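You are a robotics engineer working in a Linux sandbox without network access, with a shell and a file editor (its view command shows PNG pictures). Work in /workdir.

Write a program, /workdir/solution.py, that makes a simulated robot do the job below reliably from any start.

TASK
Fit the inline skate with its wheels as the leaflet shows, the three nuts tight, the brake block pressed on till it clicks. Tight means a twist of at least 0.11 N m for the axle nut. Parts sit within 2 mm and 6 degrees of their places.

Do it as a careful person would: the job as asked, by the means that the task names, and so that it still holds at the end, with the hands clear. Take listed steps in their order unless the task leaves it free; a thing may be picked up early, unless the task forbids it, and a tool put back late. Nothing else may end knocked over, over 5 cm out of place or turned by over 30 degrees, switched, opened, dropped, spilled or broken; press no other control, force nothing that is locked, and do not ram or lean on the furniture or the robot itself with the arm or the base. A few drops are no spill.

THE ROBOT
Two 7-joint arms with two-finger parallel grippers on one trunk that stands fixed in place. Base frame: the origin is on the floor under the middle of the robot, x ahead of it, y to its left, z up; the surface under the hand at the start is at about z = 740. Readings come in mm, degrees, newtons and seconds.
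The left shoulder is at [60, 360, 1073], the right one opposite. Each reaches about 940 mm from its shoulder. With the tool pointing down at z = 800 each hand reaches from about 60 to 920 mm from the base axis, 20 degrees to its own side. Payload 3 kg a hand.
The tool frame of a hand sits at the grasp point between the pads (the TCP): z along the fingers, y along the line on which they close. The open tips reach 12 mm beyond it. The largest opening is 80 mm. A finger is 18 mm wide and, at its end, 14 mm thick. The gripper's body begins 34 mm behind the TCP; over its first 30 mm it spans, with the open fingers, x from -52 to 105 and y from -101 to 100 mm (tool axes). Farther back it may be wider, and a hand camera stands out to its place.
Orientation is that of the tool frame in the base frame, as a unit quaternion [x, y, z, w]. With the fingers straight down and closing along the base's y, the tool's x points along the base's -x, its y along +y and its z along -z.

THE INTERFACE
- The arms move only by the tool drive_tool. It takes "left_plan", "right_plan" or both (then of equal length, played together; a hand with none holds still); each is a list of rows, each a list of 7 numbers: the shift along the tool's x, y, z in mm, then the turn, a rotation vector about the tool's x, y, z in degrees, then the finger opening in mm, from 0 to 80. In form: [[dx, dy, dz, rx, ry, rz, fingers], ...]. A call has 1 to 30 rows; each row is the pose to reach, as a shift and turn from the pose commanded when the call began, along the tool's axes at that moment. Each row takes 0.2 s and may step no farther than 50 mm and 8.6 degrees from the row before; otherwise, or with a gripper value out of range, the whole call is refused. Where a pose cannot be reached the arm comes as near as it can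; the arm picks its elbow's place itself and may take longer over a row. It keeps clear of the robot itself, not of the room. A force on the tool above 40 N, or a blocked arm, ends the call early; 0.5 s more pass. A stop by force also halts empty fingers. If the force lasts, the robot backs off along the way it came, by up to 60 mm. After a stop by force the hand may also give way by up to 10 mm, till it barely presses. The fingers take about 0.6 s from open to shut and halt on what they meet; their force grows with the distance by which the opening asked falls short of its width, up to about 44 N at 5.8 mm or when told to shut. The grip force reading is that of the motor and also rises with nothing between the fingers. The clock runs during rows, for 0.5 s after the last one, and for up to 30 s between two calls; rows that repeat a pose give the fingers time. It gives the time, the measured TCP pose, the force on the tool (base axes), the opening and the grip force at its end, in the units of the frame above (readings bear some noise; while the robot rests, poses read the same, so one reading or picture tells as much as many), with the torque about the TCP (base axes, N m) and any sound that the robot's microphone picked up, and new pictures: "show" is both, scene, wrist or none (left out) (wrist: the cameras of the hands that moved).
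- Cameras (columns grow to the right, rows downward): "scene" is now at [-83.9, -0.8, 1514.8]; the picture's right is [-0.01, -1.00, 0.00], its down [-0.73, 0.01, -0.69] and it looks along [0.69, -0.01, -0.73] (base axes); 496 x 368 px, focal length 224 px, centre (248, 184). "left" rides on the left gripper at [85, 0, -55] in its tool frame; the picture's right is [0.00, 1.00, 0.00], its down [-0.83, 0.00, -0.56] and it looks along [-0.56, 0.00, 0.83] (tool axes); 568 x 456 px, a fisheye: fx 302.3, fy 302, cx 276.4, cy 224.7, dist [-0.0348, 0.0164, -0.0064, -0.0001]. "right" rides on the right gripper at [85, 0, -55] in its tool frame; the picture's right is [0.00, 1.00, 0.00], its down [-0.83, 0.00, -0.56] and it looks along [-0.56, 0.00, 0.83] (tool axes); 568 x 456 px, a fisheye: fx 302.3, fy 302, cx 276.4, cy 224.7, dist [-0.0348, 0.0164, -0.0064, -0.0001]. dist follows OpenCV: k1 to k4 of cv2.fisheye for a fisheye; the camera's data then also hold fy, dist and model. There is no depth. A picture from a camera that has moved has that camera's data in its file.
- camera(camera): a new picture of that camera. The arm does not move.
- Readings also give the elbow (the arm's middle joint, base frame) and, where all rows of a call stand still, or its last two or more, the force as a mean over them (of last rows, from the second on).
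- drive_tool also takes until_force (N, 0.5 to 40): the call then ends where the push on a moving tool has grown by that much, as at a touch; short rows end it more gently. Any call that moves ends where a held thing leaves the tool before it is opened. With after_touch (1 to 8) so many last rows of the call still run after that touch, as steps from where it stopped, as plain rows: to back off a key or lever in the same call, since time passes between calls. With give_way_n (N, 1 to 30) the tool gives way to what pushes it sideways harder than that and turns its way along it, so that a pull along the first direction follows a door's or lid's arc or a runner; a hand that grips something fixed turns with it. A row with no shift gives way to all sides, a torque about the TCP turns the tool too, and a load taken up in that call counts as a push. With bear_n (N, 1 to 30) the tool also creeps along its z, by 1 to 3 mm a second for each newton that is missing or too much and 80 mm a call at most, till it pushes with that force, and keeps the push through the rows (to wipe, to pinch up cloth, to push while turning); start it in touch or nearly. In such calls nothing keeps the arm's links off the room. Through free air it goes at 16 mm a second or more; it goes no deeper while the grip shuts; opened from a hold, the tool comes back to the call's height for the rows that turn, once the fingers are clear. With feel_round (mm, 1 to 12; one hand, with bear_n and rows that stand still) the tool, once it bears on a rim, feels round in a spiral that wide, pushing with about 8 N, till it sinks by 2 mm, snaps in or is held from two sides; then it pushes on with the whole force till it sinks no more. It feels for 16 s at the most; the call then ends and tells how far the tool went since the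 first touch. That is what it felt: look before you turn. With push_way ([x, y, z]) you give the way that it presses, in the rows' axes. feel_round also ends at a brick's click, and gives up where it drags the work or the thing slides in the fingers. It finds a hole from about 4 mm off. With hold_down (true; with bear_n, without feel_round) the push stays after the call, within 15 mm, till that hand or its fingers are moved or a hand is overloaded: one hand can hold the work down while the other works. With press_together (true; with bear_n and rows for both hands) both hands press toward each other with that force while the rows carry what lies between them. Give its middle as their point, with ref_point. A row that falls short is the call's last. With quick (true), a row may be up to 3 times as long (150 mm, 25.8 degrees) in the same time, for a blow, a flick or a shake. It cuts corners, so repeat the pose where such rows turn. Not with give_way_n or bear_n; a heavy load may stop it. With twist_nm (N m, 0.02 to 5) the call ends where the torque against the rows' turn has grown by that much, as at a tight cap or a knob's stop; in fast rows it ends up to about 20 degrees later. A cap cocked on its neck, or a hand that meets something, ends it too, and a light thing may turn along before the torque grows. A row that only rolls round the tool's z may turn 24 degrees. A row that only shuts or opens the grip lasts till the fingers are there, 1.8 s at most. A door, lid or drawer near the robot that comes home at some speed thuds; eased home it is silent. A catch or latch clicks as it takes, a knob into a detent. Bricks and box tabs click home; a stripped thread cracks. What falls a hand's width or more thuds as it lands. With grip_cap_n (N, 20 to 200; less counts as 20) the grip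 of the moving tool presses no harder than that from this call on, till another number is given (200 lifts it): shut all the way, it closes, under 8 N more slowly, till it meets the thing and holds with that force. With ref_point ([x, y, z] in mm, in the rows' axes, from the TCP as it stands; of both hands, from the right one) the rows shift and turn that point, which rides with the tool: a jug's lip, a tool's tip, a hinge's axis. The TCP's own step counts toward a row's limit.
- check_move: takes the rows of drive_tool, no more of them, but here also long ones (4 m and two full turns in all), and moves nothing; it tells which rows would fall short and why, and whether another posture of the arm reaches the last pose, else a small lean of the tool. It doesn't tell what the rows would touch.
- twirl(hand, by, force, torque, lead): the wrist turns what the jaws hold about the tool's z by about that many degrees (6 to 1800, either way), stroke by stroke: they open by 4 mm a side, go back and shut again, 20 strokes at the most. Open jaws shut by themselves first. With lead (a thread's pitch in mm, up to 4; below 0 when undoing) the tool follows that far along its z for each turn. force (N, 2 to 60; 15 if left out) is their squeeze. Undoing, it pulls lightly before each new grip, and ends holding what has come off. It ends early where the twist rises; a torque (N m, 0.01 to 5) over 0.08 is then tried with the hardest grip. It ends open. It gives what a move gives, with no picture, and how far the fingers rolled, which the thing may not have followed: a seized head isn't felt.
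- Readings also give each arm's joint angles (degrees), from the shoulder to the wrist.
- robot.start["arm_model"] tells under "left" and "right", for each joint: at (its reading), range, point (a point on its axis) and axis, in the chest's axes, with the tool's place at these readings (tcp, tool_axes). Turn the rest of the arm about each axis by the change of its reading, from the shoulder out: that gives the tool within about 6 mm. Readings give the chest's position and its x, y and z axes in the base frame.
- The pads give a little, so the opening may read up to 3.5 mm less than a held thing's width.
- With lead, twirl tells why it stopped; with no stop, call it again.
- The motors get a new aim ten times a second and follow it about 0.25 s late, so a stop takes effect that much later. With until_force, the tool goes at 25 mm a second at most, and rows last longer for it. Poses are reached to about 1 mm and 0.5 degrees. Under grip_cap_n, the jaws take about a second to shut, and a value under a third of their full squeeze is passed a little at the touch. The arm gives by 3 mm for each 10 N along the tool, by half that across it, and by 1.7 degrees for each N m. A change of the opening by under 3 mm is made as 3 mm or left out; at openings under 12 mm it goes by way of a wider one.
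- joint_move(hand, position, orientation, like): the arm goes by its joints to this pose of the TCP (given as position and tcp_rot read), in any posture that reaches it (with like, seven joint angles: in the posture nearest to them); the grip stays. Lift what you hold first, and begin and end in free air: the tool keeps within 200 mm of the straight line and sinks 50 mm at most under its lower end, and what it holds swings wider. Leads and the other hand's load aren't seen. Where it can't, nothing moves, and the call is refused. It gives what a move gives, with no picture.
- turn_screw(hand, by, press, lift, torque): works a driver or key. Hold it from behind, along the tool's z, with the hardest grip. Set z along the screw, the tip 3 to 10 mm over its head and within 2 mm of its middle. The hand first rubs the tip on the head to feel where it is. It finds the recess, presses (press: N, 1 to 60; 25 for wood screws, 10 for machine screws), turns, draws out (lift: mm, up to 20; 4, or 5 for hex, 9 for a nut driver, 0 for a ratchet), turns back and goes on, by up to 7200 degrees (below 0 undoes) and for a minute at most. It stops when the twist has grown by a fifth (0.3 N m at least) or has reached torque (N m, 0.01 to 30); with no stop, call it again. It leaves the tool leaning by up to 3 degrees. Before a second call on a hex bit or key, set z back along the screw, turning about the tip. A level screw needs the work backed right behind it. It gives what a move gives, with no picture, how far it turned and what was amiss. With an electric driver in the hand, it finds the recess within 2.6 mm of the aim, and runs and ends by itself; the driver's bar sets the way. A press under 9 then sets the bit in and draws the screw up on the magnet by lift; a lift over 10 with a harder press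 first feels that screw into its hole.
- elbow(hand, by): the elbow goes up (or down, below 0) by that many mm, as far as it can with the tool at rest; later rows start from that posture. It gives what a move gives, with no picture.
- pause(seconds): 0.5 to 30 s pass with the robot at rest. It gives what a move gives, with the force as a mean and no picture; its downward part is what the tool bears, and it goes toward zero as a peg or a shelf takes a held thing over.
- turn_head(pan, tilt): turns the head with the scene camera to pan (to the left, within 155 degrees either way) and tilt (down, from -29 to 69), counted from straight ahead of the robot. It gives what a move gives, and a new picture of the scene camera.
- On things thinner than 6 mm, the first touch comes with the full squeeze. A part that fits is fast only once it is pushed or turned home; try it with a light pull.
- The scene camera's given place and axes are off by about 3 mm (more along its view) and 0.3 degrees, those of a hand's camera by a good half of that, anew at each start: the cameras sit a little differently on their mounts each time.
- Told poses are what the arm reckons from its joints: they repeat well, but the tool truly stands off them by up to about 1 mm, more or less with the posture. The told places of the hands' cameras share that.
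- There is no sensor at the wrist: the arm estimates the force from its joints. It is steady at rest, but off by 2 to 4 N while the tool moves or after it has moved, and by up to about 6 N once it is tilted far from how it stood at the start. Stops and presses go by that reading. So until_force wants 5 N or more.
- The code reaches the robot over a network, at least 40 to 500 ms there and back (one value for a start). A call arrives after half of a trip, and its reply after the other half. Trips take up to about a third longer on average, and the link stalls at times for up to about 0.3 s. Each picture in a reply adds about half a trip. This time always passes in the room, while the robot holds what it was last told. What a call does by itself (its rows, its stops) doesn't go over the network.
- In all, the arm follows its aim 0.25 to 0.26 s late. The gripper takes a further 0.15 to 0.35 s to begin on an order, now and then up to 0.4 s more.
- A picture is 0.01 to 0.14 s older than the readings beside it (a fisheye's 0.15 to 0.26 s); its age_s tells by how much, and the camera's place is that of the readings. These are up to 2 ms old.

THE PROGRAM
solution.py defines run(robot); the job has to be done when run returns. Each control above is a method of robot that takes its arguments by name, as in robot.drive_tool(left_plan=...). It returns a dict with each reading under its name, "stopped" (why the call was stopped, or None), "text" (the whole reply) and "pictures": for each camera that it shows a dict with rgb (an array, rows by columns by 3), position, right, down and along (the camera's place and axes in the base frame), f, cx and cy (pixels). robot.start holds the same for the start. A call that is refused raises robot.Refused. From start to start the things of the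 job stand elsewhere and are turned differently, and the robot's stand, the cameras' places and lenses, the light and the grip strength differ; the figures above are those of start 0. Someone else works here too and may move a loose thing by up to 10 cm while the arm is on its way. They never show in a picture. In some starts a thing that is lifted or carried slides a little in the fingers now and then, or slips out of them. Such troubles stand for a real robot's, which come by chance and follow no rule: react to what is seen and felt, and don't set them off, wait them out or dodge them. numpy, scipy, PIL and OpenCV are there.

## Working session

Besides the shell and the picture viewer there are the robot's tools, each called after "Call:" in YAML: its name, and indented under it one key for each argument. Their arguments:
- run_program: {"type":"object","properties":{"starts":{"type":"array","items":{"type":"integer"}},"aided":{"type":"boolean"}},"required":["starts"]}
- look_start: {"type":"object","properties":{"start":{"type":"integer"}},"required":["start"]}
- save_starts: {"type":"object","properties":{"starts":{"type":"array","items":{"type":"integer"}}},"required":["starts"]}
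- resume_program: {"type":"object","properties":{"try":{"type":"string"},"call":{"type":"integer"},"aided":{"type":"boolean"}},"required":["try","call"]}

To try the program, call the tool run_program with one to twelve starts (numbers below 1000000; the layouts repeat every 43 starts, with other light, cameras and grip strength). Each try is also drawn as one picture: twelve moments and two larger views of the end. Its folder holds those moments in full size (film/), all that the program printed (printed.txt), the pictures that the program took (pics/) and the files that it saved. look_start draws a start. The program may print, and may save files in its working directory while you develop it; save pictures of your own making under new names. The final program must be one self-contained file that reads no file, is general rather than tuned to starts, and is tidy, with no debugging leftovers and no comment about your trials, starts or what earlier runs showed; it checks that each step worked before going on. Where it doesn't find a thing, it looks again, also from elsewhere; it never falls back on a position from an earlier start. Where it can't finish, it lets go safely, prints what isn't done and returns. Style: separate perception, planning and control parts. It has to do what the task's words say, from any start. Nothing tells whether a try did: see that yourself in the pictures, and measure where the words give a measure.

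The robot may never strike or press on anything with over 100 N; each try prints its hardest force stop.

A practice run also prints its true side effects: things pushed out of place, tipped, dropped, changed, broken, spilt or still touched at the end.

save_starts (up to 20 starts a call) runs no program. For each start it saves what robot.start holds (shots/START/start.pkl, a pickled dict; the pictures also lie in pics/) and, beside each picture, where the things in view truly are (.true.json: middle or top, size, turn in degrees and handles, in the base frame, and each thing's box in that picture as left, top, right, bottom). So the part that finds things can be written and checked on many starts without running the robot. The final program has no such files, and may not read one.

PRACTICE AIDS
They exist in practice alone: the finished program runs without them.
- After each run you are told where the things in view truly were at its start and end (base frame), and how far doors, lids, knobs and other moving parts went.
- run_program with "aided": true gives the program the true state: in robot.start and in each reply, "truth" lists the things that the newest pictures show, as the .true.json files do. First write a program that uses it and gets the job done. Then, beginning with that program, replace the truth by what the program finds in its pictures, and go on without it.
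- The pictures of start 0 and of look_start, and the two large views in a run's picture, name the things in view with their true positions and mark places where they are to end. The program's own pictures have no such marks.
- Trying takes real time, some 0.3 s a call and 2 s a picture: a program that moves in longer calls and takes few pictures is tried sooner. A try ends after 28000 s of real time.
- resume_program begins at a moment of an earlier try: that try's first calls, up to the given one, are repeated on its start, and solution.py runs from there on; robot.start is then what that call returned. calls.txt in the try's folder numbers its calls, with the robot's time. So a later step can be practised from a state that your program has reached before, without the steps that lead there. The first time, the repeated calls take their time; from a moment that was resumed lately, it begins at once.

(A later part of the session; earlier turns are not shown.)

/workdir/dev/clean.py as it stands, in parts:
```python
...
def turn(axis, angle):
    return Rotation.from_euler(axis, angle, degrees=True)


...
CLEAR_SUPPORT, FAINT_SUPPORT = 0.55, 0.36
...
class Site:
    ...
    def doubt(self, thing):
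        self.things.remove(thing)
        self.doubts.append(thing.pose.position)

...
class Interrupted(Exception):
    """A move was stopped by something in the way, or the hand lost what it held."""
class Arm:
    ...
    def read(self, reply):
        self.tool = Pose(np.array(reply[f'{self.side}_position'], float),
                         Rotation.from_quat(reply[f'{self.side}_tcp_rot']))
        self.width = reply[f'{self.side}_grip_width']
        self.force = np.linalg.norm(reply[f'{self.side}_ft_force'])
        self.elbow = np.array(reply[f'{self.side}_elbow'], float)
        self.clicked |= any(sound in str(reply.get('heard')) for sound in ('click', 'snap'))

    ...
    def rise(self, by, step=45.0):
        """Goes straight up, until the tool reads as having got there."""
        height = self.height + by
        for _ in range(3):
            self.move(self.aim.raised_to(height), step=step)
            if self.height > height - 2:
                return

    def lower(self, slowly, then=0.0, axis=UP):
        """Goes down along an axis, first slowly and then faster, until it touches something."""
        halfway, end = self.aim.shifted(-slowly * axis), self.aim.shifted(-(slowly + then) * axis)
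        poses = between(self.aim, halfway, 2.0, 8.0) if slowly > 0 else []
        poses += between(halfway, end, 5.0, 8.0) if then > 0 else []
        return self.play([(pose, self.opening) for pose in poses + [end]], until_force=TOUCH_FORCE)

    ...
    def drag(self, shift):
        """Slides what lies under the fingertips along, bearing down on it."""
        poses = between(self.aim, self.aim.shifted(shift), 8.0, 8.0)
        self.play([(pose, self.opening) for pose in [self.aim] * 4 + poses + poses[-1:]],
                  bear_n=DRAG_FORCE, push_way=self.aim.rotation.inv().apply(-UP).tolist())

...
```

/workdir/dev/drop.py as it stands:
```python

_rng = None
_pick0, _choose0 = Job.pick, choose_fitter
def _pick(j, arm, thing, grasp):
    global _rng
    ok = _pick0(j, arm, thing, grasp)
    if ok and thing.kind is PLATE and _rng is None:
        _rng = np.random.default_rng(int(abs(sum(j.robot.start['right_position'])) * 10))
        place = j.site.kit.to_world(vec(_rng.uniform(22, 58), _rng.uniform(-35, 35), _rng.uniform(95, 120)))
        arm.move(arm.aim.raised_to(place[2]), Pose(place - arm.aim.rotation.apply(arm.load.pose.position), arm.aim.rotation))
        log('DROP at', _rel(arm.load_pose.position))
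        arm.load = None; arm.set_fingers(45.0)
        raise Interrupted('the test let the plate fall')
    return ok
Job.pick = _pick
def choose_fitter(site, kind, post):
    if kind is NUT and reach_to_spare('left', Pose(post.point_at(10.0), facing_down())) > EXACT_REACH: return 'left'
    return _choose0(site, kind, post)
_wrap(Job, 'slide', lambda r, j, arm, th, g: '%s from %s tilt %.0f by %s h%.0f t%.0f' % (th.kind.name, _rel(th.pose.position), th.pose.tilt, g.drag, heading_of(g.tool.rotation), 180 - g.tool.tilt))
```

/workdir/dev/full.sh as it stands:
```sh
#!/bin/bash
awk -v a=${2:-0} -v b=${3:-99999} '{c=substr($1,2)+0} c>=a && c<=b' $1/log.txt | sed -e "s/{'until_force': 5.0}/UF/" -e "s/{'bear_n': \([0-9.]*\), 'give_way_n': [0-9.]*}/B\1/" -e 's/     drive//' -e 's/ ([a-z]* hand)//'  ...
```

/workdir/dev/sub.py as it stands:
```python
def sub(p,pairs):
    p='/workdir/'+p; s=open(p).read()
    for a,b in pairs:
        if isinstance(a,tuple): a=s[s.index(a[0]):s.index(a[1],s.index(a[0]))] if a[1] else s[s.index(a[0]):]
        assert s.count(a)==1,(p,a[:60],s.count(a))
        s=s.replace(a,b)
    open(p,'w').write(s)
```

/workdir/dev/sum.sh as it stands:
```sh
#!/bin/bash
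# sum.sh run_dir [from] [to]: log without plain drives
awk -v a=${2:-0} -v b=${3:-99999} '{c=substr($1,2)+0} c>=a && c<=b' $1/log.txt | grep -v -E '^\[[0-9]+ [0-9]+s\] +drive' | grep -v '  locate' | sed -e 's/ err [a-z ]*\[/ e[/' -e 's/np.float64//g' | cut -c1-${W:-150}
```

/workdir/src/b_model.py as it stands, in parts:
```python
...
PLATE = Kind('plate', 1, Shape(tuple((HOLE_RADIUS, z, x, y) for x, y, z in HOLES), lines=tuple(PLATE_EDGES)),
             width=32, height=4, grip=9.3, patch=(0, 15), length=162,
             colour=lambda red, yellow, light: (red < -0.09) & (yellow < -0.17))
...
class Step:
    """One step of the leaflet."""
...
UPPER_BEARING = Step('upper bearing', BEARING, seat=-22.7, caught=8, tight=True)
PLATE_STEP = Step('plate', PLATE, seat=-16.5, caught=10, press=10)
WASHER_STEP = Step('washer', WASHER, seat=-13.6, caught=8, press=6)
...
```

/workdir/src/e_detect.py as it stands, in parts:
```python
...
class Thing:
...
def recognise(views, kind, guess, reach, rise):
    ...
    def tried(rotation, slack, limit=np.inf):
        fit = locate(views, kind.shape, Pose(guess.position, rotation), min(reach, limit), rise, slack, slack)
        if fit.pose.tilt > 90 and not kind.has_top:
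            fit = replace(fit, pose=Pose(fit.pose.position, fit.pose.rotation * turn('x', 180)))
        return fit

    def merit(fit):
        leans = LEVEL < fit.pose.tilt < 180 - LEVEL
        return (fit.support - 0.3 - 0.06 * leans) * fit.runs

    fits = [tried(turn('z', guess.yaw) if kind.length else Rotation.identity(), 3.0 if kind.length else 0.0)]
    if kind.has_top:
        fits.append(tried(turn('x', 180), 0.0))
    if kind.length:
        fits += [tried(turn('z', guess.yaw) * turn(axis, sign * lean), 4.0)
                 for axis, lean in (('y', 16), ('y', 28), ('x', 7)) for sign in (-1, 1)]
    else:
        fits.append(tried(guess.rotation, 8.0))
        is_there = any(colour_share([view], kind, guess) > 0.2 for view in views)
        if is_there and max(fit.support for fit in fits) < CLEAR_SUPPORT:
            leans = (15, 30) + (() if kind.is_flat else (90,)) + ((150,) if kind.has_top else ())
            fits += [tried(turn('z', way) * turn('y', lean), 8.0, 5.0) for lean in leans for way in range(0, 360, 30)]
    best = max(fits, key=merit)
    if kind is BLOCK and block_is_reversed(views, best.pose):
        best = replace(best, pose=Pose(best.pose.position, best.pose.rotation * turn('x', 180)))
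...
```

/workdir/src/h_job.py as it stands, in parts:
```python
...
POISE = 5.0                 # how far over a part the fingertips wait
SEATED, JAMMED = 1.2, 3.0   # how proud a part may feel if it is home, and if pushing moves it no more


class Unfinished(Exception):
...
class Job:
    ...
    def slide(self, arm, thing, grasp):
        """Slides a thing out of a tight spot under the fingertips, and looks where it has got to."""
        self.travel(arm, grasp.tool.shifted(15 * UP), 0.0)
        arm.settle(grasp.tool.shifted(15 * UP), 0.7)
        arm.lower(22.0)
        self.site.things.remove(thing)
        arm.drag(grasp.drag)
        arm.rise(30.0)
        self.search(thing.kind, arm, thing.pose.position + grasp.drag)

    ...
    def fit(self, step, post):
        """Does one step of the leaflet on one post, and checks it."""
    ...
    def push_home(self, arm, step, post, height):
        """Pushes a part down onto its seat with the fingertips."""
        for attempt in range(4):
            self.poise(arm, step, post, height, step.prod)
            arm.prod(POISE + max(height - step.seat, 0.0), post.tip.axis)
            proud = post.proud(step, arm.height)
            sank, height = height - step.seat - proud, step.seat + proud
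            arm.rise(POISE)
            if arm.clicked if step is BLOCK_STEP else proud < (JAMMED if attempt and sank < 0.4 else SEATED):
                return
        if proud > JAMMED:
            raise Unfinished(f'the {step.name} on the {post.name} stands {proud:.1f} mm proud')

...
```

```bash
cd /workdir && W=165 dev/full.sh runs/036_start65 138 146 | grep -v -E "measure_post|locate"; W=165 dev/full.sh runs/036_start65 71 77; W=120 dev/sum.sh runs/036_start65 222 999 | grep -E "rolled|proud|twirl" | cut -c1-150;  W=165 dev/full.sh runs/036_start64 0 999 | grep twirl | cut -c1-200 | sed -e "s/{.*}//"
```

```text
[138 243s] check_load views 3 load [-26.31  -0.21  10.41] tilt 0.3 yaw -0.9 w 31.0 err frame plate [ 0.4  1.3 -0.2] tilt 0 
[139 245s] r 5  [ 595.9 -126.   847.8] h89.7 t0.3 w 31.0 F [-1. -0.  1.] e10  
[140 247s] r 3  [ 596.4 -125.7  848.3] h90.3 t0.5 w 31.0 F [-0.  2.  0.] e10  
[141 248s] r 3  [ 596.4 -126.1  848.1] h90.2 t0.3 w 31.0 F [ 0. -0.  1.] e10  
[142 251s] r 10 UF [ 595.  -126.3  826.5] h90.2 t0.6 w 30.9 F [-0.  1.  1.] e10 row 10: TOUCH 
[142 251s] try_on plate ok=True height -16.8 (seat -16.5) 
[143 252s] r 2  [ 595.3 -126.6  827.3] h90.0 t0.9 w 36.9 F [-1.  1.  4.] e10  
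[143 252s] ===== washer middle axle real 7 min
[144 254s] r 3  [ 595.1 -126.   874.3] h90.2 t0.6 w 37.0 F [-0.  1.  1.] e9  
[145 258s] r 15  [ 428.2 -479.2  999.2] h-0.0 t0.5 w 80.0 F [-0.  1.  1.] e1  
[146 262s] l 16  [614.8 -62.7 878.1] h-0.2 t0.1 w 79.8 F [-2.  2.  0.] e21  
[71 137s] r 4  [ 545.4 -146.2  785.7] h0.1 t31.8 w 0.0 F [-2. -0.  2.] e32  
[72 138s] r 2  [ 545.4 -146.2  785.7] h0.1 t31.8 w 0.0 F [-2. -0.  2.] e32  
[73 140s] r 12 UF [ 545.3 -146.4  770.9] h0.1 t31.8 w 0.0 F [-3. -0.  3.] e33 row 9: TOUCH 
[74 145s] r 25 {'bear_n': 9.0, 'push_way': [0.529919264233205, 0.0, 0.8480480961564261]} [ 546.6 -262.6  770.8] h0.1 t32.0 w 0.0 F [-2.  2.  5.] e20  
[75 146s] r 2  [ 545.8 -262.9  797.3] h0.1 t31.9 w 0.0 F [-1. -0.  1.] e12  
[76 147s] r 2  [ 545.9 -262.9  800.8] h0.1 t31.9 w 0.0 F [-2. -0. -0.] e12  
[77 149s] r 8  [ 534.7 -241.2  902.6] h-0.2 t14.8 w 79.6 F [ 0. -0. -1.] e0  
[258 513s]     twirl l 0 {'by': 360, 'force': 15, 'torque': 0.22, 'lead': 1.0} [598.5 -99.1 839.2] h-130.2 t0.3 w 33.5 F
[259 513s]   rolled 360.0 3 [([598.0, -99.0, 829.0], -167.0)] 
[267 545s]     twirl l 0 {'by': 360, 'force': 15, 'torque': 0.22, 'lead': 1.0} [599.1 -98.7 839.1] h-130.5 t0.2 w 33.5 F
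[268 545s]   rolled 360.0 3 [([598.0, -99.0, 828.0], -59.0)] 
[276 584s]     twirl l 0 {'by': 360, 'force': 15, 'torque': 0.22, 'lead': 1.0} [599.3 -99.3 839.1] h-126.3 t0.3 w 33.5 F
[277 584s]   rolled 314.0 4 [([599.0, -99.0, 827.0], 55.0)] 
[283 595s] proud nut -1.1 
[221 440s]     twirl r 0  [749.1 -99.  839.3] h49.5 t0.5 w 33.6 F [-1. -1.  0.] e10  
[226 476s]     twirl r 0  [ 748.4 -100.1  840. ] h49.9 t0.6 w 33.6 F [ 0. -1. -0.] e10  
[233 514s]     twirl r 0  [748.5 -99.5 839.8] h-68.1 t0.4 w 33.4 F [ 0. -0.  0.] e9 the twist at the wrist rose 
```

```bash
cd /workdir && python3 - <<'E'
exec(open('/workdir/dev/sub.py').read())
sub('src/b_model.py',[("PLATE_STEP = Step('plate', PLATE, seat=-16.5, caught=10, press=10)","PLATE_STEP = Step('plate', PLATE, seat=-16.5, caught=10, press=10, tight=True)")])
sub('src/e_detect.py',[('''        fits += [tried(turn('z', guess.yaw) * turn(axis, sign * lean), 4.0)
                 for axis, lean in (('y', 16), ('y', 28), ('x', 7)) for sign in (-1, 1)]
''','''        leaning = [tried(turn('z', guess.yaw) * turn(axis, sign * lean), 4.0)
                   for axis, lean in (('y', 16), ('y', 28), ('x', 7)) for sign in (-1, 1)]
        fits += [fit for fit in leaning if fit.support > CLEAR_SUPPORT]
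''')])
sub('src/h_job.py',[('''        arm.lower(22.0)
        self.site.things.remove(thing)
        arm.drag(grasp.drag)
        arm.rise(30.0)
''','''        if arm.lower(20.0) and arm.height < grasp.tool.position[2] + 6:
            self.site.things.remove(thing)
            arm.drag(grasp.drag)
        else:
            self.site.doubt(thing)
        arm.rise(30.0)
'''),
("SEATED, JAMMED = 1.2, 3.0   # how proud a part may feel if it is home, and if pushing moves it no more\n",
 "SEATED, JAMMED = 1.2, 3.0   # how proud a part may feel if it is home, and if pushing moves it no more\nMISSING = -3.2              # how far under its seat the fingertips get only where there is no part\n"),
('''            arm.rise(POISE)
            if arm.clicked''','''            arm.rise(POISE)
            if proud < MISSING and not arm.clicked:
                raise Interrupted(f'the {step.name} is not to be felt on the {post.name}')
            if arm.clicked''')])
E
cat > dev/stop2.py <<'E'
SKIP = lambda step, post: False
E
sed -i 's/_rng.uniform(22, 58)/_rng.uniform(15, 50)/' dev/drop.py; dev/build.sh trace drop; sed -n '/def push_home/,/def screw_down/p' src/h_job.py
```

```text
1925 /workdir/solution.py
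    def push_home(self, arm, step, post, height):
        """Pushes a part down onto its seat with the fingertips."""
        for attempt in range(4):
            self.poise(arm, step, post, height, step.prod)
            arm.prod(POISE + max(height - step.seat, 0.0), post.tip.axis)
            proud = post.proud(step, arm.height)
            sank, height = height - step.seat - proud, step.seat + proud
            arm.rise(POISE)
            if proud < MISSING and not arm.clicked:
                raise Interrupted(f'the {step.name} is not to be felt on the {post.name}')
            if arm.clicked if step is BLOCK_STEP else proud < (JAMMED if attempt and sank < 0.4 else SEATED):
                return
        if proud > JAMMED:
            raise Unfinished(f'the {step.name} on the {post.name} stands {proud:.1f} mm proud')

    def screw_down(self, arm, post, height):
```

Call:
run_program:
  starts: [107,108,113,115,106,116,222,215,220,229,221,261]
  aided: true

```text
start 107: the program did not end by itself; ended at 42 s after 22 calls; force stops 0; side effects: none; picture: runs/037_start107/film.png
truly, at the start (base frame, mm): wheel bearing middle [645.0, 125.0, 763.0], turned -90.0 degrees; wheel bearing middle [705.0, 125.0, 763.0], turned -90.0 degrees; bearing spacer middle [765.0, 125.0, 765.0], turned -90.0 degrees; skate wheel middle [786.0, -536.0, 762.0], turned 151.0 degrees; axle washer middle [825.0, 125.0, 765.0], turned -90.0 degrees; wheel bearing middle [645.0, 190.0, 763.0], turned -90.0 degrees; wheel bearing middle [705.0, 190.0, 763.0], turned -90.0 degrees; bearing spacer middle [765.0, 190.0, 765.0], turned -90.0 degrees; skate wheel middle [903.0, -314.0, 764.0], turned 119.0 degrees; axle washer middle [825.0, 190.0, 765.0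], turned -90.0 degrees; wheel bearing middle [645.0, 255.0, 763.0], turned -90.0 degrees; wheel bearing middle [705.0, 255.0, 763.0], turned -90.0 degrees; bearing spacer middle [765.0, 255.0, 765.0], turned -90.0 degrees; skate wheel middle [797.0, -423.0, 764.0], turned 119.0 degrees; axle washer middle [825.0, 255.0, 765.0], turned -90.0 degrees; frame plate middle [645.0, -90.0, 764.0], turned -90.0 degrees
truly, at the end (base frame, mm): wheel bearing middle [645.0, 125.0, 763.0], turned -90.0 degrees; wheel bearing middle [705.0, 125.0, 763.0], turned -90.0 degrees; bearing spacer middle [765.0, 125.0, 765.0], turned -90.0 degrees; skate wheel middle [786.0, -536.0, 762.0], turned 151.0 degrees; axle washer middle [825.0, 125.0, 765.0], turned -90.0 degrees; wheel bearing middle [645.0, 190.0, 763.0], turned -90.0 degrees; wheel bearing middle [705.0, 190.0, 763.0], turned -90.0 degrees; bearing spacer middle [765.0, 190.0, 765.0], turned -90.0 degrees; axle washer middle [825.0, 190.0, 765.0], turned -90.0 degrees; wheel bearing middle [645.0, 255.0, 763.0], turned -90.0 degrees; wheel bearing middle [705.0, 255.0, 763.0], turned -90.0 degrees; bearing spacer middle [765.0, 255.0, 765.0], turned -90.0 degrees; skate wheel middle [797.0, -423.0, 764.0], turned 119.0 degrees; axle washer middle [825.0, 255.0, 765.0], turned -90.0 degrees; frame plate middle [645.0, -90.0, 764.0], turned -90.0 degrees; axle nut middle [741.0, -333.0, 760.0], turned 77.0 degrees

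start 108: the program ran to its end; ended at 1550 s after 815 calls; force stops 0; side effects: none; picture: runs/037_start108/film.png
truly, at the start (base frame, mm): wheel bearing middle [495.0, 125.0, 763.0], turned -90.0 degrees; wheel bearing middle [555.0, 125.0, 763.0], turned -90.0 degrees; bearing spacer middle [615.0, 125.0, 765.0], turned -90.0 degrees; skate wheel middle [778.0, -399.0, 764.0], turned -78.0 degrees; axle washer middle [675.0, 125.0, 765.0], turned -90.0 degrees; wheel bearing middle [495.0, 190.0, 763.0], turned -90.0 degrees; wheel bearing middle [555.0, 190.0, 763.0], turned -90.0 degrees; bearing spacer middle [615.0, 190.0, 765.0], turned -90.0 degrees; skate wheel middle [713.0, -495.0, 764.0], turned -133.0 degrees; axle washer middle [675.0, 190.0, 765.0], turned -90.0 degrees; wheel bearing middle [495.0, 255.0, 763.0], turned -90.0 degrees; wheel bearing middle [555.0, 255.0, 763.0], turned -90.0 degrees; bearing spacer middle [615.0, 255.0, 765.0], turned -90.0 degrees; skate wheel middle [613.0, -497.0, 764.0], turned 116.0 degrees; axle washer middle [675.0, 255.0, 765.0], turned -90.0 degrees; frame plate middle [495.0, -90.0, 764.0], turned -90.0 degrees
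truly, at the end (base frame, mm): skate wheel middle [597.0, -23.0, 802.0], turned -76.0 degrees; axle washer middle [597.0, -23.0, 820.0], turned -133.0 degrees; skate wheel middle [597.0, -182.0, 802.0], turned -134.0 degrees; axle washer middle [597.0, -101.0, 820.0], turned -88.0 degrees; skate wheel middle [597.0, -102.0, 802.0], turned 117.0 degrees; axle washer middle [596.0, -182.0, 820.0], turned -117.0 degrees; frame plate middle [597.0, -102.0, 817.0], turned -90.0 degrees; axle nut middle [597.0, -102.0, 829.0], turned 2.0 degrees; axle nut middle [597.0, -182.0, 829.0], turned 60.0 degrees; axle nut middle [597.0, -22.0, 829.0], turned -43.0 degrees; brake block middle [592.0, 36.0, 803.0], turned 135.0 degrees; blue football shirt middle [816.0, 450.0, 782.0], its own corners (two of the hem, then the upper outer ends) [[752.0, 458.0, 746.0], [831.0, 475.0, 745.0], [844.0, 377.0, 770.0], [761.0, 501.0, 745.0]], the middle of its top edge [908.0, 390.0, 746.0], 15% lying open
Trying again, as the test let the plate fall
The skate is fitted.
calls 815 robot time 1549.6 real min 68.1

start 113: the program ran to its end; ended at 1402 s after 581 calls; force stops 0; side effects: none; picture: runs/037_start113/film.png
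truly, at the start (base frame, mm): wheel bearing middle [495.0, 225.0, 763.0], turned -90.0 degrees; wheel bearing middle [555.0, 225.0, 763.0], turned -90.0 degrees; bearing spacer middle [615.0, 225.0, 765.0], turned -90.0 degrees; skate wheel middle [697.0, -206.0, 764.0], turned 150.0 degrees; axle washer middle [675.0, 225.0, 765.0], turned -90.0 degrees; wheel bearing middle [495.0, 290.0, 763.0], turned -90.0 degrees; wheel bearing middle [555.0, 290.0, 763.0], turned -90.0 degrees; bearing spacer middle [615.0, 290.0, 765.0], turned -90.0 degrees; skate wheel middle [566.0, -307.0, 764.0], turned 74.0 degrees; axle washer middle [675.0, 290.0, 765.0], turned -90.0 degrees; wheel bearing middle [495.0, 355.0, 763.0], turned -90.0 degrees; wheel bearing middle [555.0, 355.0, 763.0], turned -90.0 degrees; bearing spacer middle [615.0, 355.0, 765.0], turned -90.0 degrees; skate wheel middle [676.0, -399.0, 764.0], turned -145.0 degrees; axle washer middle [675.0, 355.0, 765.0], turned -90.0 degrees; frame plate middle [495.0, 10.0, 764.0], turned -90.0 degrees
truly, at the end (base frame, mm): wheel bearing middle [597.0, 79.0, 811.0], turned -90.0 degrees; skate wheel middle [597.0, 80.0, 802.0], turned 179.0 degrees; axle washer middle [675.0, 225.0, 765.0], turned -90.0 degrees; wheel bearing middle [596.0, -81.0, 811.0], turned -90.0 degrees; skate wheel middle [596.0, -81.0, 802.0], turned 58.0 degrees; axle washer middle [675.0, 290.0, 765.0], turned -90.0 degrees; wheel bearing middle [597.0, -1.0, 811.0], turned -90.0 degrees; skate wheel middle [596.0, -1.0, 802.0], turned -145.0 degrees; axle washer middle [675.0, 355.0, 765.0], turned -90.0 degrees; frame plate middle [541.0, 3.0, 754.0], turned -90.0 degrees; axle nut middle [464.0, -398.0, 760.0], turned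 105.0 degrees; axle nut middle [551.0, -219.0, 760.0], turned 106.0 degrees; axle nut middle [652.0, -313.0, 760.0], turned 14.0 degrees; brake block middle [549.0, -386.0, 764.0], turned 146.0 degrees; blue football shirt middle [816.0, 550.0, 782.0], its own corners (two of the hem, then the upper outer ends) [[752.0, 557.0, 746.0], [831.0, 574.0, 745.0], [844.0, 476.0, 770.0], [761.0, 601.0, 745.0]], the middle of its top edge [909.0, 490.0, 746.0], 15% lying open
Trying again, as the test let the plate fall
Stopped, as no plate is to be found within reach.
Not done: plate on the middle axle, washer on the middle axle, washer on the toe axle, washer on the heel axle, nut on the middle axle, nut on the toe axle, nut
calls 581 robot time 1402.1 real min 36.4

start 115: the program ran to its end; ended at 1166 s after 687 calls; force stops 0; side effects: none; picture: runs/037_start115/film.png
truly, at the start (base frame, mm): wheel bearing middle [645.0, 175.0, 763.0], turned -90.0 degrees; wheel bearing middle [705.0, 175.0, 763.0], turned -90.0 degrees; bearing spacer middle [765.0, 175.0, 765.0], turned -90.0 degrees; skate wheel middle [840.0, -249.0, 764.0], turned 44.0 degrees; axle washer middle [825.0, 175.0, 765.0], turned -90.0 degrees; wheel bearing middle [645.0, 240.0, 763.0], turned -90.0 degrees; wheel bearing middle [705.0, 240.0, 763.0], turned -90.0 degrees; bearing spacer middle [765.0, 240.0, 765.0], turned -90.0 degrees; skate wheel middle [891.0, -363.0, 764.0], turned 26.0 degrees; axle washer middle [825.0, 240.0, 765.0], turned -90.0 degrees; wheel bearing middle [645.0, 305.0, 763.0], turned -90.0 degrees; wheel bearing middle [705.0, 305.0, 763.0], turned -90.0 degrees; bearing spacer middle [765.0, 305.0, 765.0], turned -90.0 degrees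; skate wheel middle [794.0, -402.0, 764.0], turned -19.0 degrees; axle washer middle [825.0, 305.0, 765.0], turned -90.0 degrees; frame plate middle [645.0, -40.0, 764.0], turned -90.0 degrees
truly, at the end (base frame, mm): wheel bearing middle [747.0, 30.0, 811.0], turned -90.0 degrees; skate wheel middle [746.0, -129.0, 802.0], turned -16.0 degrees; axle washer middle [825.0, 175.0, 765.0], turned -90.0 degrees; wheel bearing middle [746.0, -129.0, 811.0], turned -90.0 degrees; skate wheel middle [746.0, 30.0, 802.0], turned 26.0 degrees; axle washer middle [825.0, 240.0, 765.0], turned -90.0 degrees; wheel bearing middle [746.0, -50.0, 811.0], turned -90.0 degrees; skate wheel middle [747.0, -50.0, 802.0], turned -18.0 degrees; axle washer middle [825.0, 305.0, 765.0], turned -90.0 degrees; frame plate middle [620.0, -210.0, 759.0], turned 0.0 degrees; axle nut middle [728.0, -338.0, 760.0], turned 17.0 degrees; brake block middle [719.0, -435.0, 764.0], turned 38.0 degrees
Trying again, as the test let the plate fall
Stopped, as no plate is to be found within reach.
Not done: plate on the middle axle, washer on the middle axle, washer on the toe axle, washer on the heel axle, nut on the middle axle, nut on the toe axle, nut
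calls 687 robot time 1165.7 real min 31.1

start 106: the program ran to its end; ended at 1619 s after 821 calls; force stops 0; side effects: none; picture: runs/037_start106/film.png
truly, at the start (base frame, mm): wheel bearing middle [495.0, 75.0, 763.0], turned -90.0 degrees; wheel bearing middle [555.0, 75.0, 763.0], turned -90.0 degrees; bearing spacer middle [615.0, 75.0, 765.0], turned -90.0 degrees; skate wheel middle [598.0, -330.0, 764.0], turned 141.0 degrees; axle washer middle [675.0, 75.0, 765.0], turned -90.0 degrees; wheel bearing middle [495.0, 140.0, 763.0], turned -90.0 degrees; wheel bearing middle [555.0, 140.0, 763.0], turned -90.0 degrees; bearing spacer middle [615.0, 140.0, 765.0], turned -90.0 degrees; skate wheel middle [746.0, -385.0, 764.0], turned -179.0 degrees; axle washer middle [675.0, 140.0, 765.0], turned -90.0 degrees; wheel bearing middle [495.0, 205.0, 763.0], turned -90.0 degrees; wheel bearing middle [555.0, 205.0, 763.0], turned -90.0 degrees; bearing spacer middle [615.0, 205.0, 765.0], turned -90.0 degrees; skate wheel middle [749.0, -516.0, 764.0], turned -145.0 degrees; axle washer middle [675.0, 205.0, 765.0], turned -90.0 degrees; frame plate middle [495.0, -140.0, 764.0], turned -90.0 degrees
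truly, at the end (base frame, mm): skate wheel middle [599.0, -73.0, 802.0], turned 98.0 degrees; axle washer middle [598.0, -232.0, 820.0], turned -135.0 degrees; skate wheel middle [598.0, -152.0, 802.0], turned -179.0 degrees; axle washer middle [599.0, -152.0, 820.0], turned -90.0 degrees; skate wheel middle [597.0, -232.0, 802.0], turned -144.0 degrees; axle washer middle [599.0, -72.0, 820.0], turned -112.0 degrees; frame plate middle [598.0, -153.0, 817.0], turned -90.0 degrees; axle nut middle [598.0, -152.0, 829.0], turned 142.0 degrees; axle nut middle [599.0, -72.0, 829.0], turned 144.0 degrees; axle nut middle [598.0, -232.0, 829.0], turned 145.0 degrees; brake block middle [595.0, -14.0, 803.0], turned -78.0 degrees; blue football shirt middle [816.0, 400.0, 782.0], its own corners (two of the hem, then the upper outer ends) [[752.0, 408.0, 746.0], [831.0, 425.0, 745.0], [844.0, 327.0, 770.0], [761.0, 451.0, 745.0]], the middle of its top edge [908.0, 340.0, 746.0], 15% lying open
Trying again, as the test let the plate fall
The skate is fitted.
calls 821 robot time 1619.1 real min 70.8

start 116: the program ran to its end; ended at 2174 s after 1203 calls; force stops 1, the hardest at 74 N; side effects: none; picture: runs/037_start116/film.png
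truly, at the start (base frame, mm): wheel bearing middle [595.0, 75.0, 763.0], turned -90.0 degrees; wheel bearing middle [655.0, 75.0, 763.0], turned -90.0 degrees; bearing spacer middle [715.0, 75.0, 765.0], turned -90.0 degrees; skate wheel middle [688.0, -342.0, 764.0], turned -19.0 degrees; axle washer middle [775.0, 75.0, 765.0], turned -90.0 degrees; wheel bearing middle [595.0, 140.0, 763.0], turned -90.0 degrees; wheel bearing middle [655.0, 140.0, 763.0], turned -90.0 degrees; bearing spacer middle [715.0, 140.0, 765.0], turned -90.0 degrees; skate wheel middle [680.0, -429.0, 764.0], turned 10.0 degrees; axle washer middle [775.0, 140.0, 765.0], turned -90.0 degrees; wheel bearing middle [595.0, 205.0, 763.0], turned -90.0 degrees; wheel bearing middle [655.0, 205.0, 763.0], turned -90.0 degrees; bearing spacer middle [715.0, 205.0, 765.0], turned -90.0 degrees; skate wheel middle [713.0, -527.0, 764.0], turned 28.0 degrees; axle washer middle [775.0, 205.0, 765.0], turned -90.0 degrees; frame plate middle [595.0, -140.0, 764.0], turned -90.0 degrees
truly, at the end (base frame, mm): skate wheel middle [699.0, -68.0, 802.0], turned -50.0 degrees; axle washer middle [699.0, -68.0, 819.0], turned -115.0 degrees; skate wheel middle [699.0, -227.0, 802.0], turned -18.0 degrees; axle washer middle [700.0, -148.0, 820.0], turned -91.0 degrees; skate wheel middle [699.0, -147.0, 802.0], turned 26.0 degrees; axle washer middle [699.0, -228.0, 820.0], turned -113.0 degrees; frame plate middle [699.0, -148.0, 817.0], turned -91.0 degrees; axle nut middle [700.0, -68.0, 829.0], turned 147.0 degrees; axle nut middle [699.0, -148.0, 829.0], turned -147.0 degrees; axle nut middle [699.0, -228.0, 829.0], turned 38.0 degrees; brake block middle [695.0, -10.0, 803.0], turned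 133.0 degrees
Trying again, as the left arm was stopped: stopped in row 4 (left hand): the force on the tool passed its limit at 74 N (the readings are from after the stop); 
Trying again, as the test let the plate fall
The skate is fitted.
calls 1203 robot time 2173.7 real min 86.8

start 222: the program ran to its end; ended at 1037 s after 600 calls; force stops 0; side effects: none; picture: runs/037_start222/film.png
truly, at the start (base frame, mm): wheel bearing middle [645.0, 175.0, 763.0], turned -90.0 degrees; wheel bearing middle [705.0, 175.0, 763.0], turned -90.0 degrees; bearing spacer middle [765.0, 175.0, 765.0], turned -90.0 degrees; skate wheel middle [771.0, -254.0, 764.0], turned 29.0 degrees; axle washer middle [825.0, 175.0, 765.0], turned -90.0 degrees; wheel bearing middle [645.0, 240.0, 763.0], turned -90.0 degrees; wheel bearing middle [705.0, 240.0, 763.0], turned -90.0 degrees; bearing spacer middle [765.0, 240.0, 765.0], turned -90.0 degrees; skate wheel middle [818.0, -345.0, 764.0], turned -85.0 degrees; axle washer middle [825.0, 240.0, 765.0], turned -90.0 degrees; wheel bearing middle [645.0, 305.0, 763.0], turned -90.0 degrees; wheel bearing middle [705.0, 305.0, 763.0], turned -90.0 degrees; bearing spacer middle [765.0, 305.0, 765.0], turned -90.0 degrees; skate wheel middle [805.0, -435.0, 764.0], turned -90.0 degrees; axle washer middle [825.0, 305.0, 765.0], turned -90.0 degrees; frame plate middle [645.0, -40.0, 764.0], turned -90.0 degrees
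truly, at the end (base frame, mm): wheel bearing middle [747.0, 30.0, 811.0], turned -90.0 degrees; skate wheel middle [747.0, 30.0, 802.0], turned -16.0 degrees; axle washer middle [825.0, 175.0, 765.0], turned -90.0 degrees; wheel bearing middle [746.0, -130.0, 811.0], turned -91.0 degrees; skate wheel middle [746.0, -129.0, 802.0], turned -85.0 degrees; axle washer middle [825.0, 240.0, 765.0], turned -90.0 degrees; wheel bearing middle [746.0, -50.0, 811.0], turned -90.0 degrees; skate wheel middle [746.0, -50.0, 802.0], turned -105.0 degrees; axle washer middle [825.0, 305.0, 765.0], turned -90.0 degrees; frame plate middle [802.0, -290.0, 754.0], turned 0.0 degrees; axle nut middle [925.0, -238.0, 760.0], turned 143.0 degrees; axle nut middle [745.0, -386.0, 760.0], turned 103.0 degrees; axle nut middle [898.0, -428.0, 760.0], turned -140.0 degrees; brake block middle [666.0, -287.0, 764.0], turned 70.0 degrees
Trying again, as the test let the plate fall
Stopped, as the middle axle is not to be seen.
Not done: plate on the middle axle, washer on the middle axle, washer on the toe axle, washer on the heel axle, nut on the middle axle, nut on the toe axle, nut
calls 600 robot time 1036.7 real min 27.8

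start 215: the program ran to its end; ended at 1480 s after 790 calls; force stops 0; side effects: none; picture: runs/037_start215/film.png
truly, at the start (base frame, mm): wheel bearing middle [495.0, 225.0, 763.0], turned -90.0 degrees; wheel bearing middle [555.0, 225.0, 763.0], turned -90.0 degrees; bearing spacer middle [615.0, 225.0, 765.0], turned -90.0 degrees; skate wheel middle [726.0, -209.0, 764.0], turned 179.0 degrees; axle washer middle [675.0, 225.0, 765.0], turned -90.0 degrees; wheel bearing middle [495.0, 290.0, 763.0], turned -90.0 degrees; wheel bearing middle [555.0, 290.0, 763.0], turned -90.0 degrees; bearing spacer middle [615.0, 290.0, 765.0], turned -90.0 degrees; skate wheel middle [725.0, -290.0, 764.0], turned -90.0 degrees; axle washer middle [675.0, 290.0, 765.0], turned -90.0 degrees; wheel bearing middle [495.0, 355.0, 763.0], turned -90.0 degrees; wheel bearing middle [555.0, 355.0, 763.0], turned -90.0 degrees; bearing spacer middle [615.0, 355.0, 765.0], turned -90.0 degrees; skate wheel middle [610.0, -358.0, 764.0], turned -125.0 degrees; axle washer middle [675.0, 355.0, 765.0], turned -90.0 degrees; frame plate middle [495.0, 10.0, 764.0], turned -90.0 degrees
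truly, at the end (base frame, mm): skate wheel middle [599.0, 78.0, 802.0], turned 180.0 degrees; axle washer middle [600.0, 78.0, 820.0], turned -135.0 degrees; skate wheel middle [599.0, -82.0, 802.0], turned -135.0 degrees; axle washer middle [599.0, -2.0, 820.0], turned -86.0 degrees; skate wheel middle [599.0, -2.0, 802.0], turned -126.0 degrees; axle washer middle [599.0, -82.0, 819.0], turned -113.0 degrees; frame plate middle [599.0, -2.0, 817.0], turned -90.0 degrees; axle nut middle [599.0, -1.0, 829.0], turned -94.0 degrees; axle nut middle [600.0, 79.0, 829.0], turned 18.0 degrees; axle nut middle [599.0, -81.0, 829.0], turned 73.0 degrees; brake block middle [595.0, 137.0, 803.0], turned -38.0 degrees; blue football shirt middle [816.0, 550.0, 782.0], its own corners (two of the hem, then the upper outer ends) [[752.0, 557.0, 746.0], [831.0, 574.0, 745.0], [844.0, 476.0, 770.0], [761.0, 601.0, 745.0]], the middle of its top edge [909.0, 490.0, 746.0], 15% lying open
Trying again, as the test let the plate fall
The skate is fitted.
calls 790 robot time 1479.9 real min 64.7

start 220: the program ran to its end; ended at 1687 s after 905 calls; force stops 0; side effects: none; picture: runs/037_start220/film.png
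truly, at the start (base frame, mm): wheel bearing middle [595.0, 225.0, 763.0], turned -90.0 degrees; wheel bearing middle [655.0, 225.0, 763.0], turned -90.0 degrees; bearing spacer middle [715.0, 225.0, 765.0], turned -90.0 degrees; skate wheel middle [556.0, -231.0, 764.0], turned 90.0 degrees; axle washer middle [775.0, 225.0, 765.0], turned -90.0 degrees; wheel bearing middle [595.0, 290.0, 763.0], turned -90.0 degrees; wheel bearing middle [655.0, 290.0, 763.0], turned -90.0 degrees; bearing spacer middle [715.0, 290.0, 765.0], turned -90.0 degrees; skate wheel middle [802.0, -300.0, 764.0], turned -112.0 degrees; axle washer middle [775.0, 290.0, 765.0], turned -90.0 degrees; wheel bearing middle [595.0, 355.0, 763.0], turned -90.0 degrees; wheel bearing middle [655.0, 355.0, 763.0], turned -90.0 degrees; bearing spacer middle [715.0, 355.0, 765.0], turned -90.0 degrees; skate wheel middle [704.0, -394.0, 764.0], turned -175.0 degrees; axle washer middle [775.0, 355.0, 765.0], turned -90.0 degrees; frame plate middle [595.0, 10.0, 764.0], turned -90.0 degrees
truly, at the end (base frame, mm): skate wheel middle [696.0, -1.0, 802.0], turned 90.0 degrees; axle washer middle [697.0, 79.0, 820.0], turned -136.0 degrees; skate wheel middle [696.0, -81.0, 802.0], turned -113.0 degrees; axle washer middle [697.0, -1.0, 820.0], turned -92.0 degrees; skate wheel middle [697.0, 78.0, 802.0], turned 173.0 degrees; frame plate middle [696.0, -1.0, 817.0], turned -91.0 degrees; axle nut middle [697.0, 79.0, 829.0], turned 98.0 degrees; axle nut middle [696.0, -81.0, 829.0], turned -54.0 degrees; axle nut middle [697.0, -1.0, 829.0], turned 46.0 degrees; brake block middle [693.0, 137.0, 803.0], turned 146.0 degrees
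Trying again, as the test let the plate fall
The skate is fitted.
calls 905 robot time 1686.8 real min 69.2

start 229: the program ran to its end; ended at 1156 s after 515 calls; force stops 0; side effects: none; picture: runs/037_start229/film.png
truly, at the start (base frame, mm): wheel bearing middle [495.0, 75.0, 763.0], turned -90.0 degrees; wheel bearing middle [555.0, 75.0, 763.0], turned -90.0 degrees; bearing spacer middle [615.0, 75.0, 765.0], turned -90.0 degrees; skate wheel middle [465.0, -502.0, 764.0], turned -11.0 degrees; axle washer middle [675.0, 75.0, 765.0], turned -90.0 degrees; wheel bearing middle [495.0, 140.0, 763.0], turned -90.0 degrees; wheel bearing middle [555.0, 140.0, 763.0], turned -90.0 degrees; bearing spacer middle [615.0, 140.0, 765.0], turned -90.0 degrees; skate wheel middle [698.0, -448.0, 764.0], turned -34.0 degrees; axle washer middle [675.0, 140.0, 765.0], turned -90.0 degrees; wheel bearing middle [495.0, 205.0, 763.0], turned -90.0 degrees; wheel bearing middle [555.0, 205.0, 763.0], turned -90.0 degrees; bearing spacer middle [615.0, 205.0, 765.0], turned -90.0 degrees; skate wheel middle [634.0, -569.0, 764.0], turned -164.0 degrees; axle washer middle [675.0, 205.0, 765.0], turned -90.0 degrees; frame plate middle [495.0, -140.0, 764.0], turned -90.0 degrees
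truly, at the end (base frame, mm): wheel bearing middle [603.0, -246.0, 811.0], turned -89.0 degrees; skate wheel middle [602.0, -166.0, 802.0], turned -10.0 degrees; axle washer middle [680.0, 60.0, 765.0], turned -90.0 degrees; wheel bearing middle [601.0, -86.0, 811.0], turned -89.0 degrees; skate wheel middle [601.0, -87.0, 802.0], turned -34.0 degrees; axle washer middle [679.0, 125.0, 765.0], turned -90.0 degrees; wheel bearing middle [602.0, -166.0, 811.0], turned -89.0 degrees; skate wheel middle [602.0, -246.0, 802.0], turned -163.0 degrees; axle washer middle [679.0, 190.0, 765.0], turned -90.0 degrees; frame plate middle [473.0, -310.0, 754.0], turned -151.0 degrees; axle nut middle [647.0, -330.0, 760.0], turned 56.0 degrees; axle nut middle [577.0, -577.0, 760.0], turned -161.0 degrees; axle nut middle [630.0, -490.0, 760.0], turned 56.0 degrees; brake block middle [758.0, -573.0, 764.0], turned 78.0 degrees
Trying again, as the test let the plate fall
Stopped, as the middle axle is not to be seen.
Not done: plate on the middle axle, washer on the middle axle, washer on the toe axle, washer on the heel axle, nut on the middle axle, nut on the toe axle, nut
calls 515 robot time 1155.8 real min 33.4

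start 221: the program ran to its end; ended at 1798 s after 894 calls; force stops 0; side effects: none; picture: runs/037_start221/film.png
truly, at the start (base frame, mm): wheel bearing middle [545.0, 225.0, 763.0], turned -90.0 degrees; wheel bearing middle [605.0, 225.0, 763.0], turned -90.0 degrees; bearing spacer middle [665.0, 225.0, 765.0], turned -90.0 degrees; skate wheel middle [765.0, -178.0, 764.0], turned 107.0 degrees; axle washer middle [725.0, 225.0, 765.0], turned -90.0 degrees; wheel bearing middle [545.0, 290.0, 763.0], turned -90.0 degrees; wheel bearing middle [605.0, 290.0, 763.0], turned -90.0 degrees; bearing spacer middle [665.0, 290.0, 765.0], turned -90.0 degrees; skate wheel middle [785.0, -316.0, 764.0], turned 165.0 degrees; axle washer middle [725.0, 290.0, 765.0], turned -90.0 degrees; wheel bearing middle [545.0, 355.0, 763.0], turned -90.0 degrees; wheel bearing middle [605.0, 355.0, 763.0], turned -90.0 degrees; bearing spacer middle [665.0, 355.0, 765.0], turned -90.0 degrees; skate wheel middle [681.0, -308.0, 764.0], turned 135.0 degrees; axle washer middle [725.0, 355.0, 765.0], turned -90.0 degrees; frame plate middle [545.0, 10.0, 764.0], turned -90.0 degrees
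truly, at the end (base frame, mm): skate wheel middle [649.0, 77.0, 802.0], turned 33.0 degrees; axle washer middle [649.0, 77.0, 820.0], turned -43.0 degrees; skate wheel middle [649.0, -83.0, 802.0], turned 169.0 degrees; axle washer middle [649.0, -3.0, 819.0], turned -92.0 degrees; skate wheel middle [649.0, -2.0, 802.0], turned 135.0 degrees; axle washer middle [649.0, -83.0, 819.0], turned -110.0 degrees; frame plate middle [649.0, -2.0, 816.0], turned -90.0 degrees; axle nut middle [649.0, -2.0, 829.0], turned 147.0 degrees; axle nut middle [649.0, -82.0, 829.0], turned -127.0 degrees; axle nut middle [649.0, 78.0, 829.0], turned 124.0 degrees; brake block middle [644.0, 136.0, 803.0], turned 146.0 degrees
Trying again, as the bearing slipped out of the left hand
Trying again, as the plate slipped out of the right hand
Trying again, as the test let the plate fall
Trying again, as the nut slipped out of the left hand
Trying again, as the nut slipped out of the right hand
The skate is fitted.
calls 894 robot time 1798.2 real min 70.0

start 261: the program ran to its end; ended at 1012 s after 565 calls; force stops 0; side effects: none; picture: runs/037_start261/film.png
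truly, at the start (base frame, mm): wheel bearing middle [595.0, 175.0, 763.0], turned -90.0 degrees; wheel bearing middle [655.0, 175.0, 763.0], turned -90.0 degrees; bearing spacer middle [715.0, 175.0, 765.0], turned -90.0 degrees; skate wheel middle [700.0, -247.0, 764.0], turned 16.0 degrees; axle washer middle [775.0, 175.0, 765.0], turned -90.0 degrees; wheel bearing middle [595.0, 240.0, 763.0], turned -90.0 degrees; wheel bearing middle [655.0, 240.0, 763.0], turned -90.0 degrees; bearing spacer middle [715.0, 240.0, 765.0], turned -90.0 degrees; skate wheel middle [792.0, -422.0, 764.0], turned -117.0 degrees; axle washer middle [775.0, 240.0, 765.0], turned -90.0 degrees; wheel bearing middle [595.0, 305.0, 763.0], turned -90.0 degrees; wheel bearing middle [655.0, 305.0, 763.0], turned -90.0 degrees; bearing spacer middle [715.0, 305.0, 765.0], turned -90.0 degrees; skate wheel middle [681.0, -393.0, 764.0], turned -3.0 degrees; axle washer middle [775.0, 305.0, 765.0], turned -90.0 degrees; frame plate middle [595.0, -40.0, 764.0], turned -90.0 degrees
truly, at the end (base frame, mm): wheel bearing middle [698.0, 30.0, 811.0], turned -90.0 degrees; skate wheel middle [697.0, 31.0, 802.0], turned -30.0 degrees; axle washer middle [777.0, 175.0, 765.0], turned -90.0 degrees; wheel bearing middle [697.0, -129.0, 811.0], turned -90.0 degrees; skate wheel middle [697.0, -129.0, 802.0], turned -119.0 degrees; axle washer middle [777.0, 240.0, 765.0], turned -90.0 degrees; wheel bearing middle [698.0, -50.0, 811.0], turned -90.0 degrees; skate wheel middle [697.0, -49.0, 802.0], turned -3.0 degrees; axle washer middle [777.0, 305.0, 765.0], turned -90.0 degrees; frame plate middle [569.0, -210.0, 754.0], turned 0.0 degrees; axle nut middle [583.0, -428.0, 760.0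], turned 80.0 degrees; axle nut middle [715.0, -328.0, 760.0], turned 135.0 degrees; axle nut middle [827.0, -343.0, 760.0], turned -111.0 degrees; brake block middle [668.0, -474.0, 764.0], turned -72.0 degrees
Trying again, as the test let the plate fall
Stopped, as the middle axle is not to be seen.
Not done: plate on the middle axle, washer on the middle axle, washer on the toe axle, washer on the heel axle, nut on the middle axle, nut on the toe axle, nut
calls 565 robot time 1011.8 real min 28.1
```

```bash
cd /workdir; ls runs | tail -20; wc -l src/*.py; cat dev/build.sh; cat dev/sum.sh; cat dev/full.sh
```

```text
035_start28
035_start29
035_start30
035_start31
036_start218
036_start64
036_start65
036_start70
037_start106
037_start107
037_start108
037_start113
037_start115
037_start116
037_start215
037_start220
037_start221
037_start222
037_start229
037_start261
  113 src/a_head.py
  151 src/b_model.py
  251 src/c_view.py
   34 src/d_cal.py
  150 src/e_detect.py
  402 src/f_plan.py
  176 src/g_control.py
  511 src/h_job.py
 1788 total
#!/bin/bash
# build.sh [hooks...]: writes solution.py, with dev hooks appended if named
cd /workdir/src; cat a_head.py b_model.py c_view.py d_cal.py e_detect.py f_plan.py g_control.py h_job.py > /workdir/dev/clean.py
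cp /workdir/dev/clean.py /workdir/solution.py
for h in "$@"; do cat /workdir/dev/$h.py >> /workdir/solution.py; done
python3 -m py_compile /workdir/solution.py && wc -l /workdir/solution.py
#!/bin/bash
# sum.sh run_dir [from] [to]: log without plain drives
awk -v a=${2:-0} -v b=${3:-99999} '{c=substr($1,2)+0} c>=a && c<=b' $1/log.txt | grep -v -E '^\[[0-9]+ [0-9]+s\] +drive' | grep -v '  locate' | sed -e 's/ err [a-z ]*\[/ e[/' -e 's/np.float64//g' | cut -c1-${W:-150}
#!/bin/bash
awk -v a=${2:-0} -v b=${3:-99999} '{c=substr($1,2)+0} c>=a && c<=b' $1/log.txt | sed -e "s/{'until_force': 5.0}/UF/" -e "s/{'bear_n': \([0-9.]*\), 'give_way_n': [0-9.]*}/B\1/" -e 's/     drive//' -e 's/ ([a-z]* hand)//' | cut -c1-${W:-170}
```

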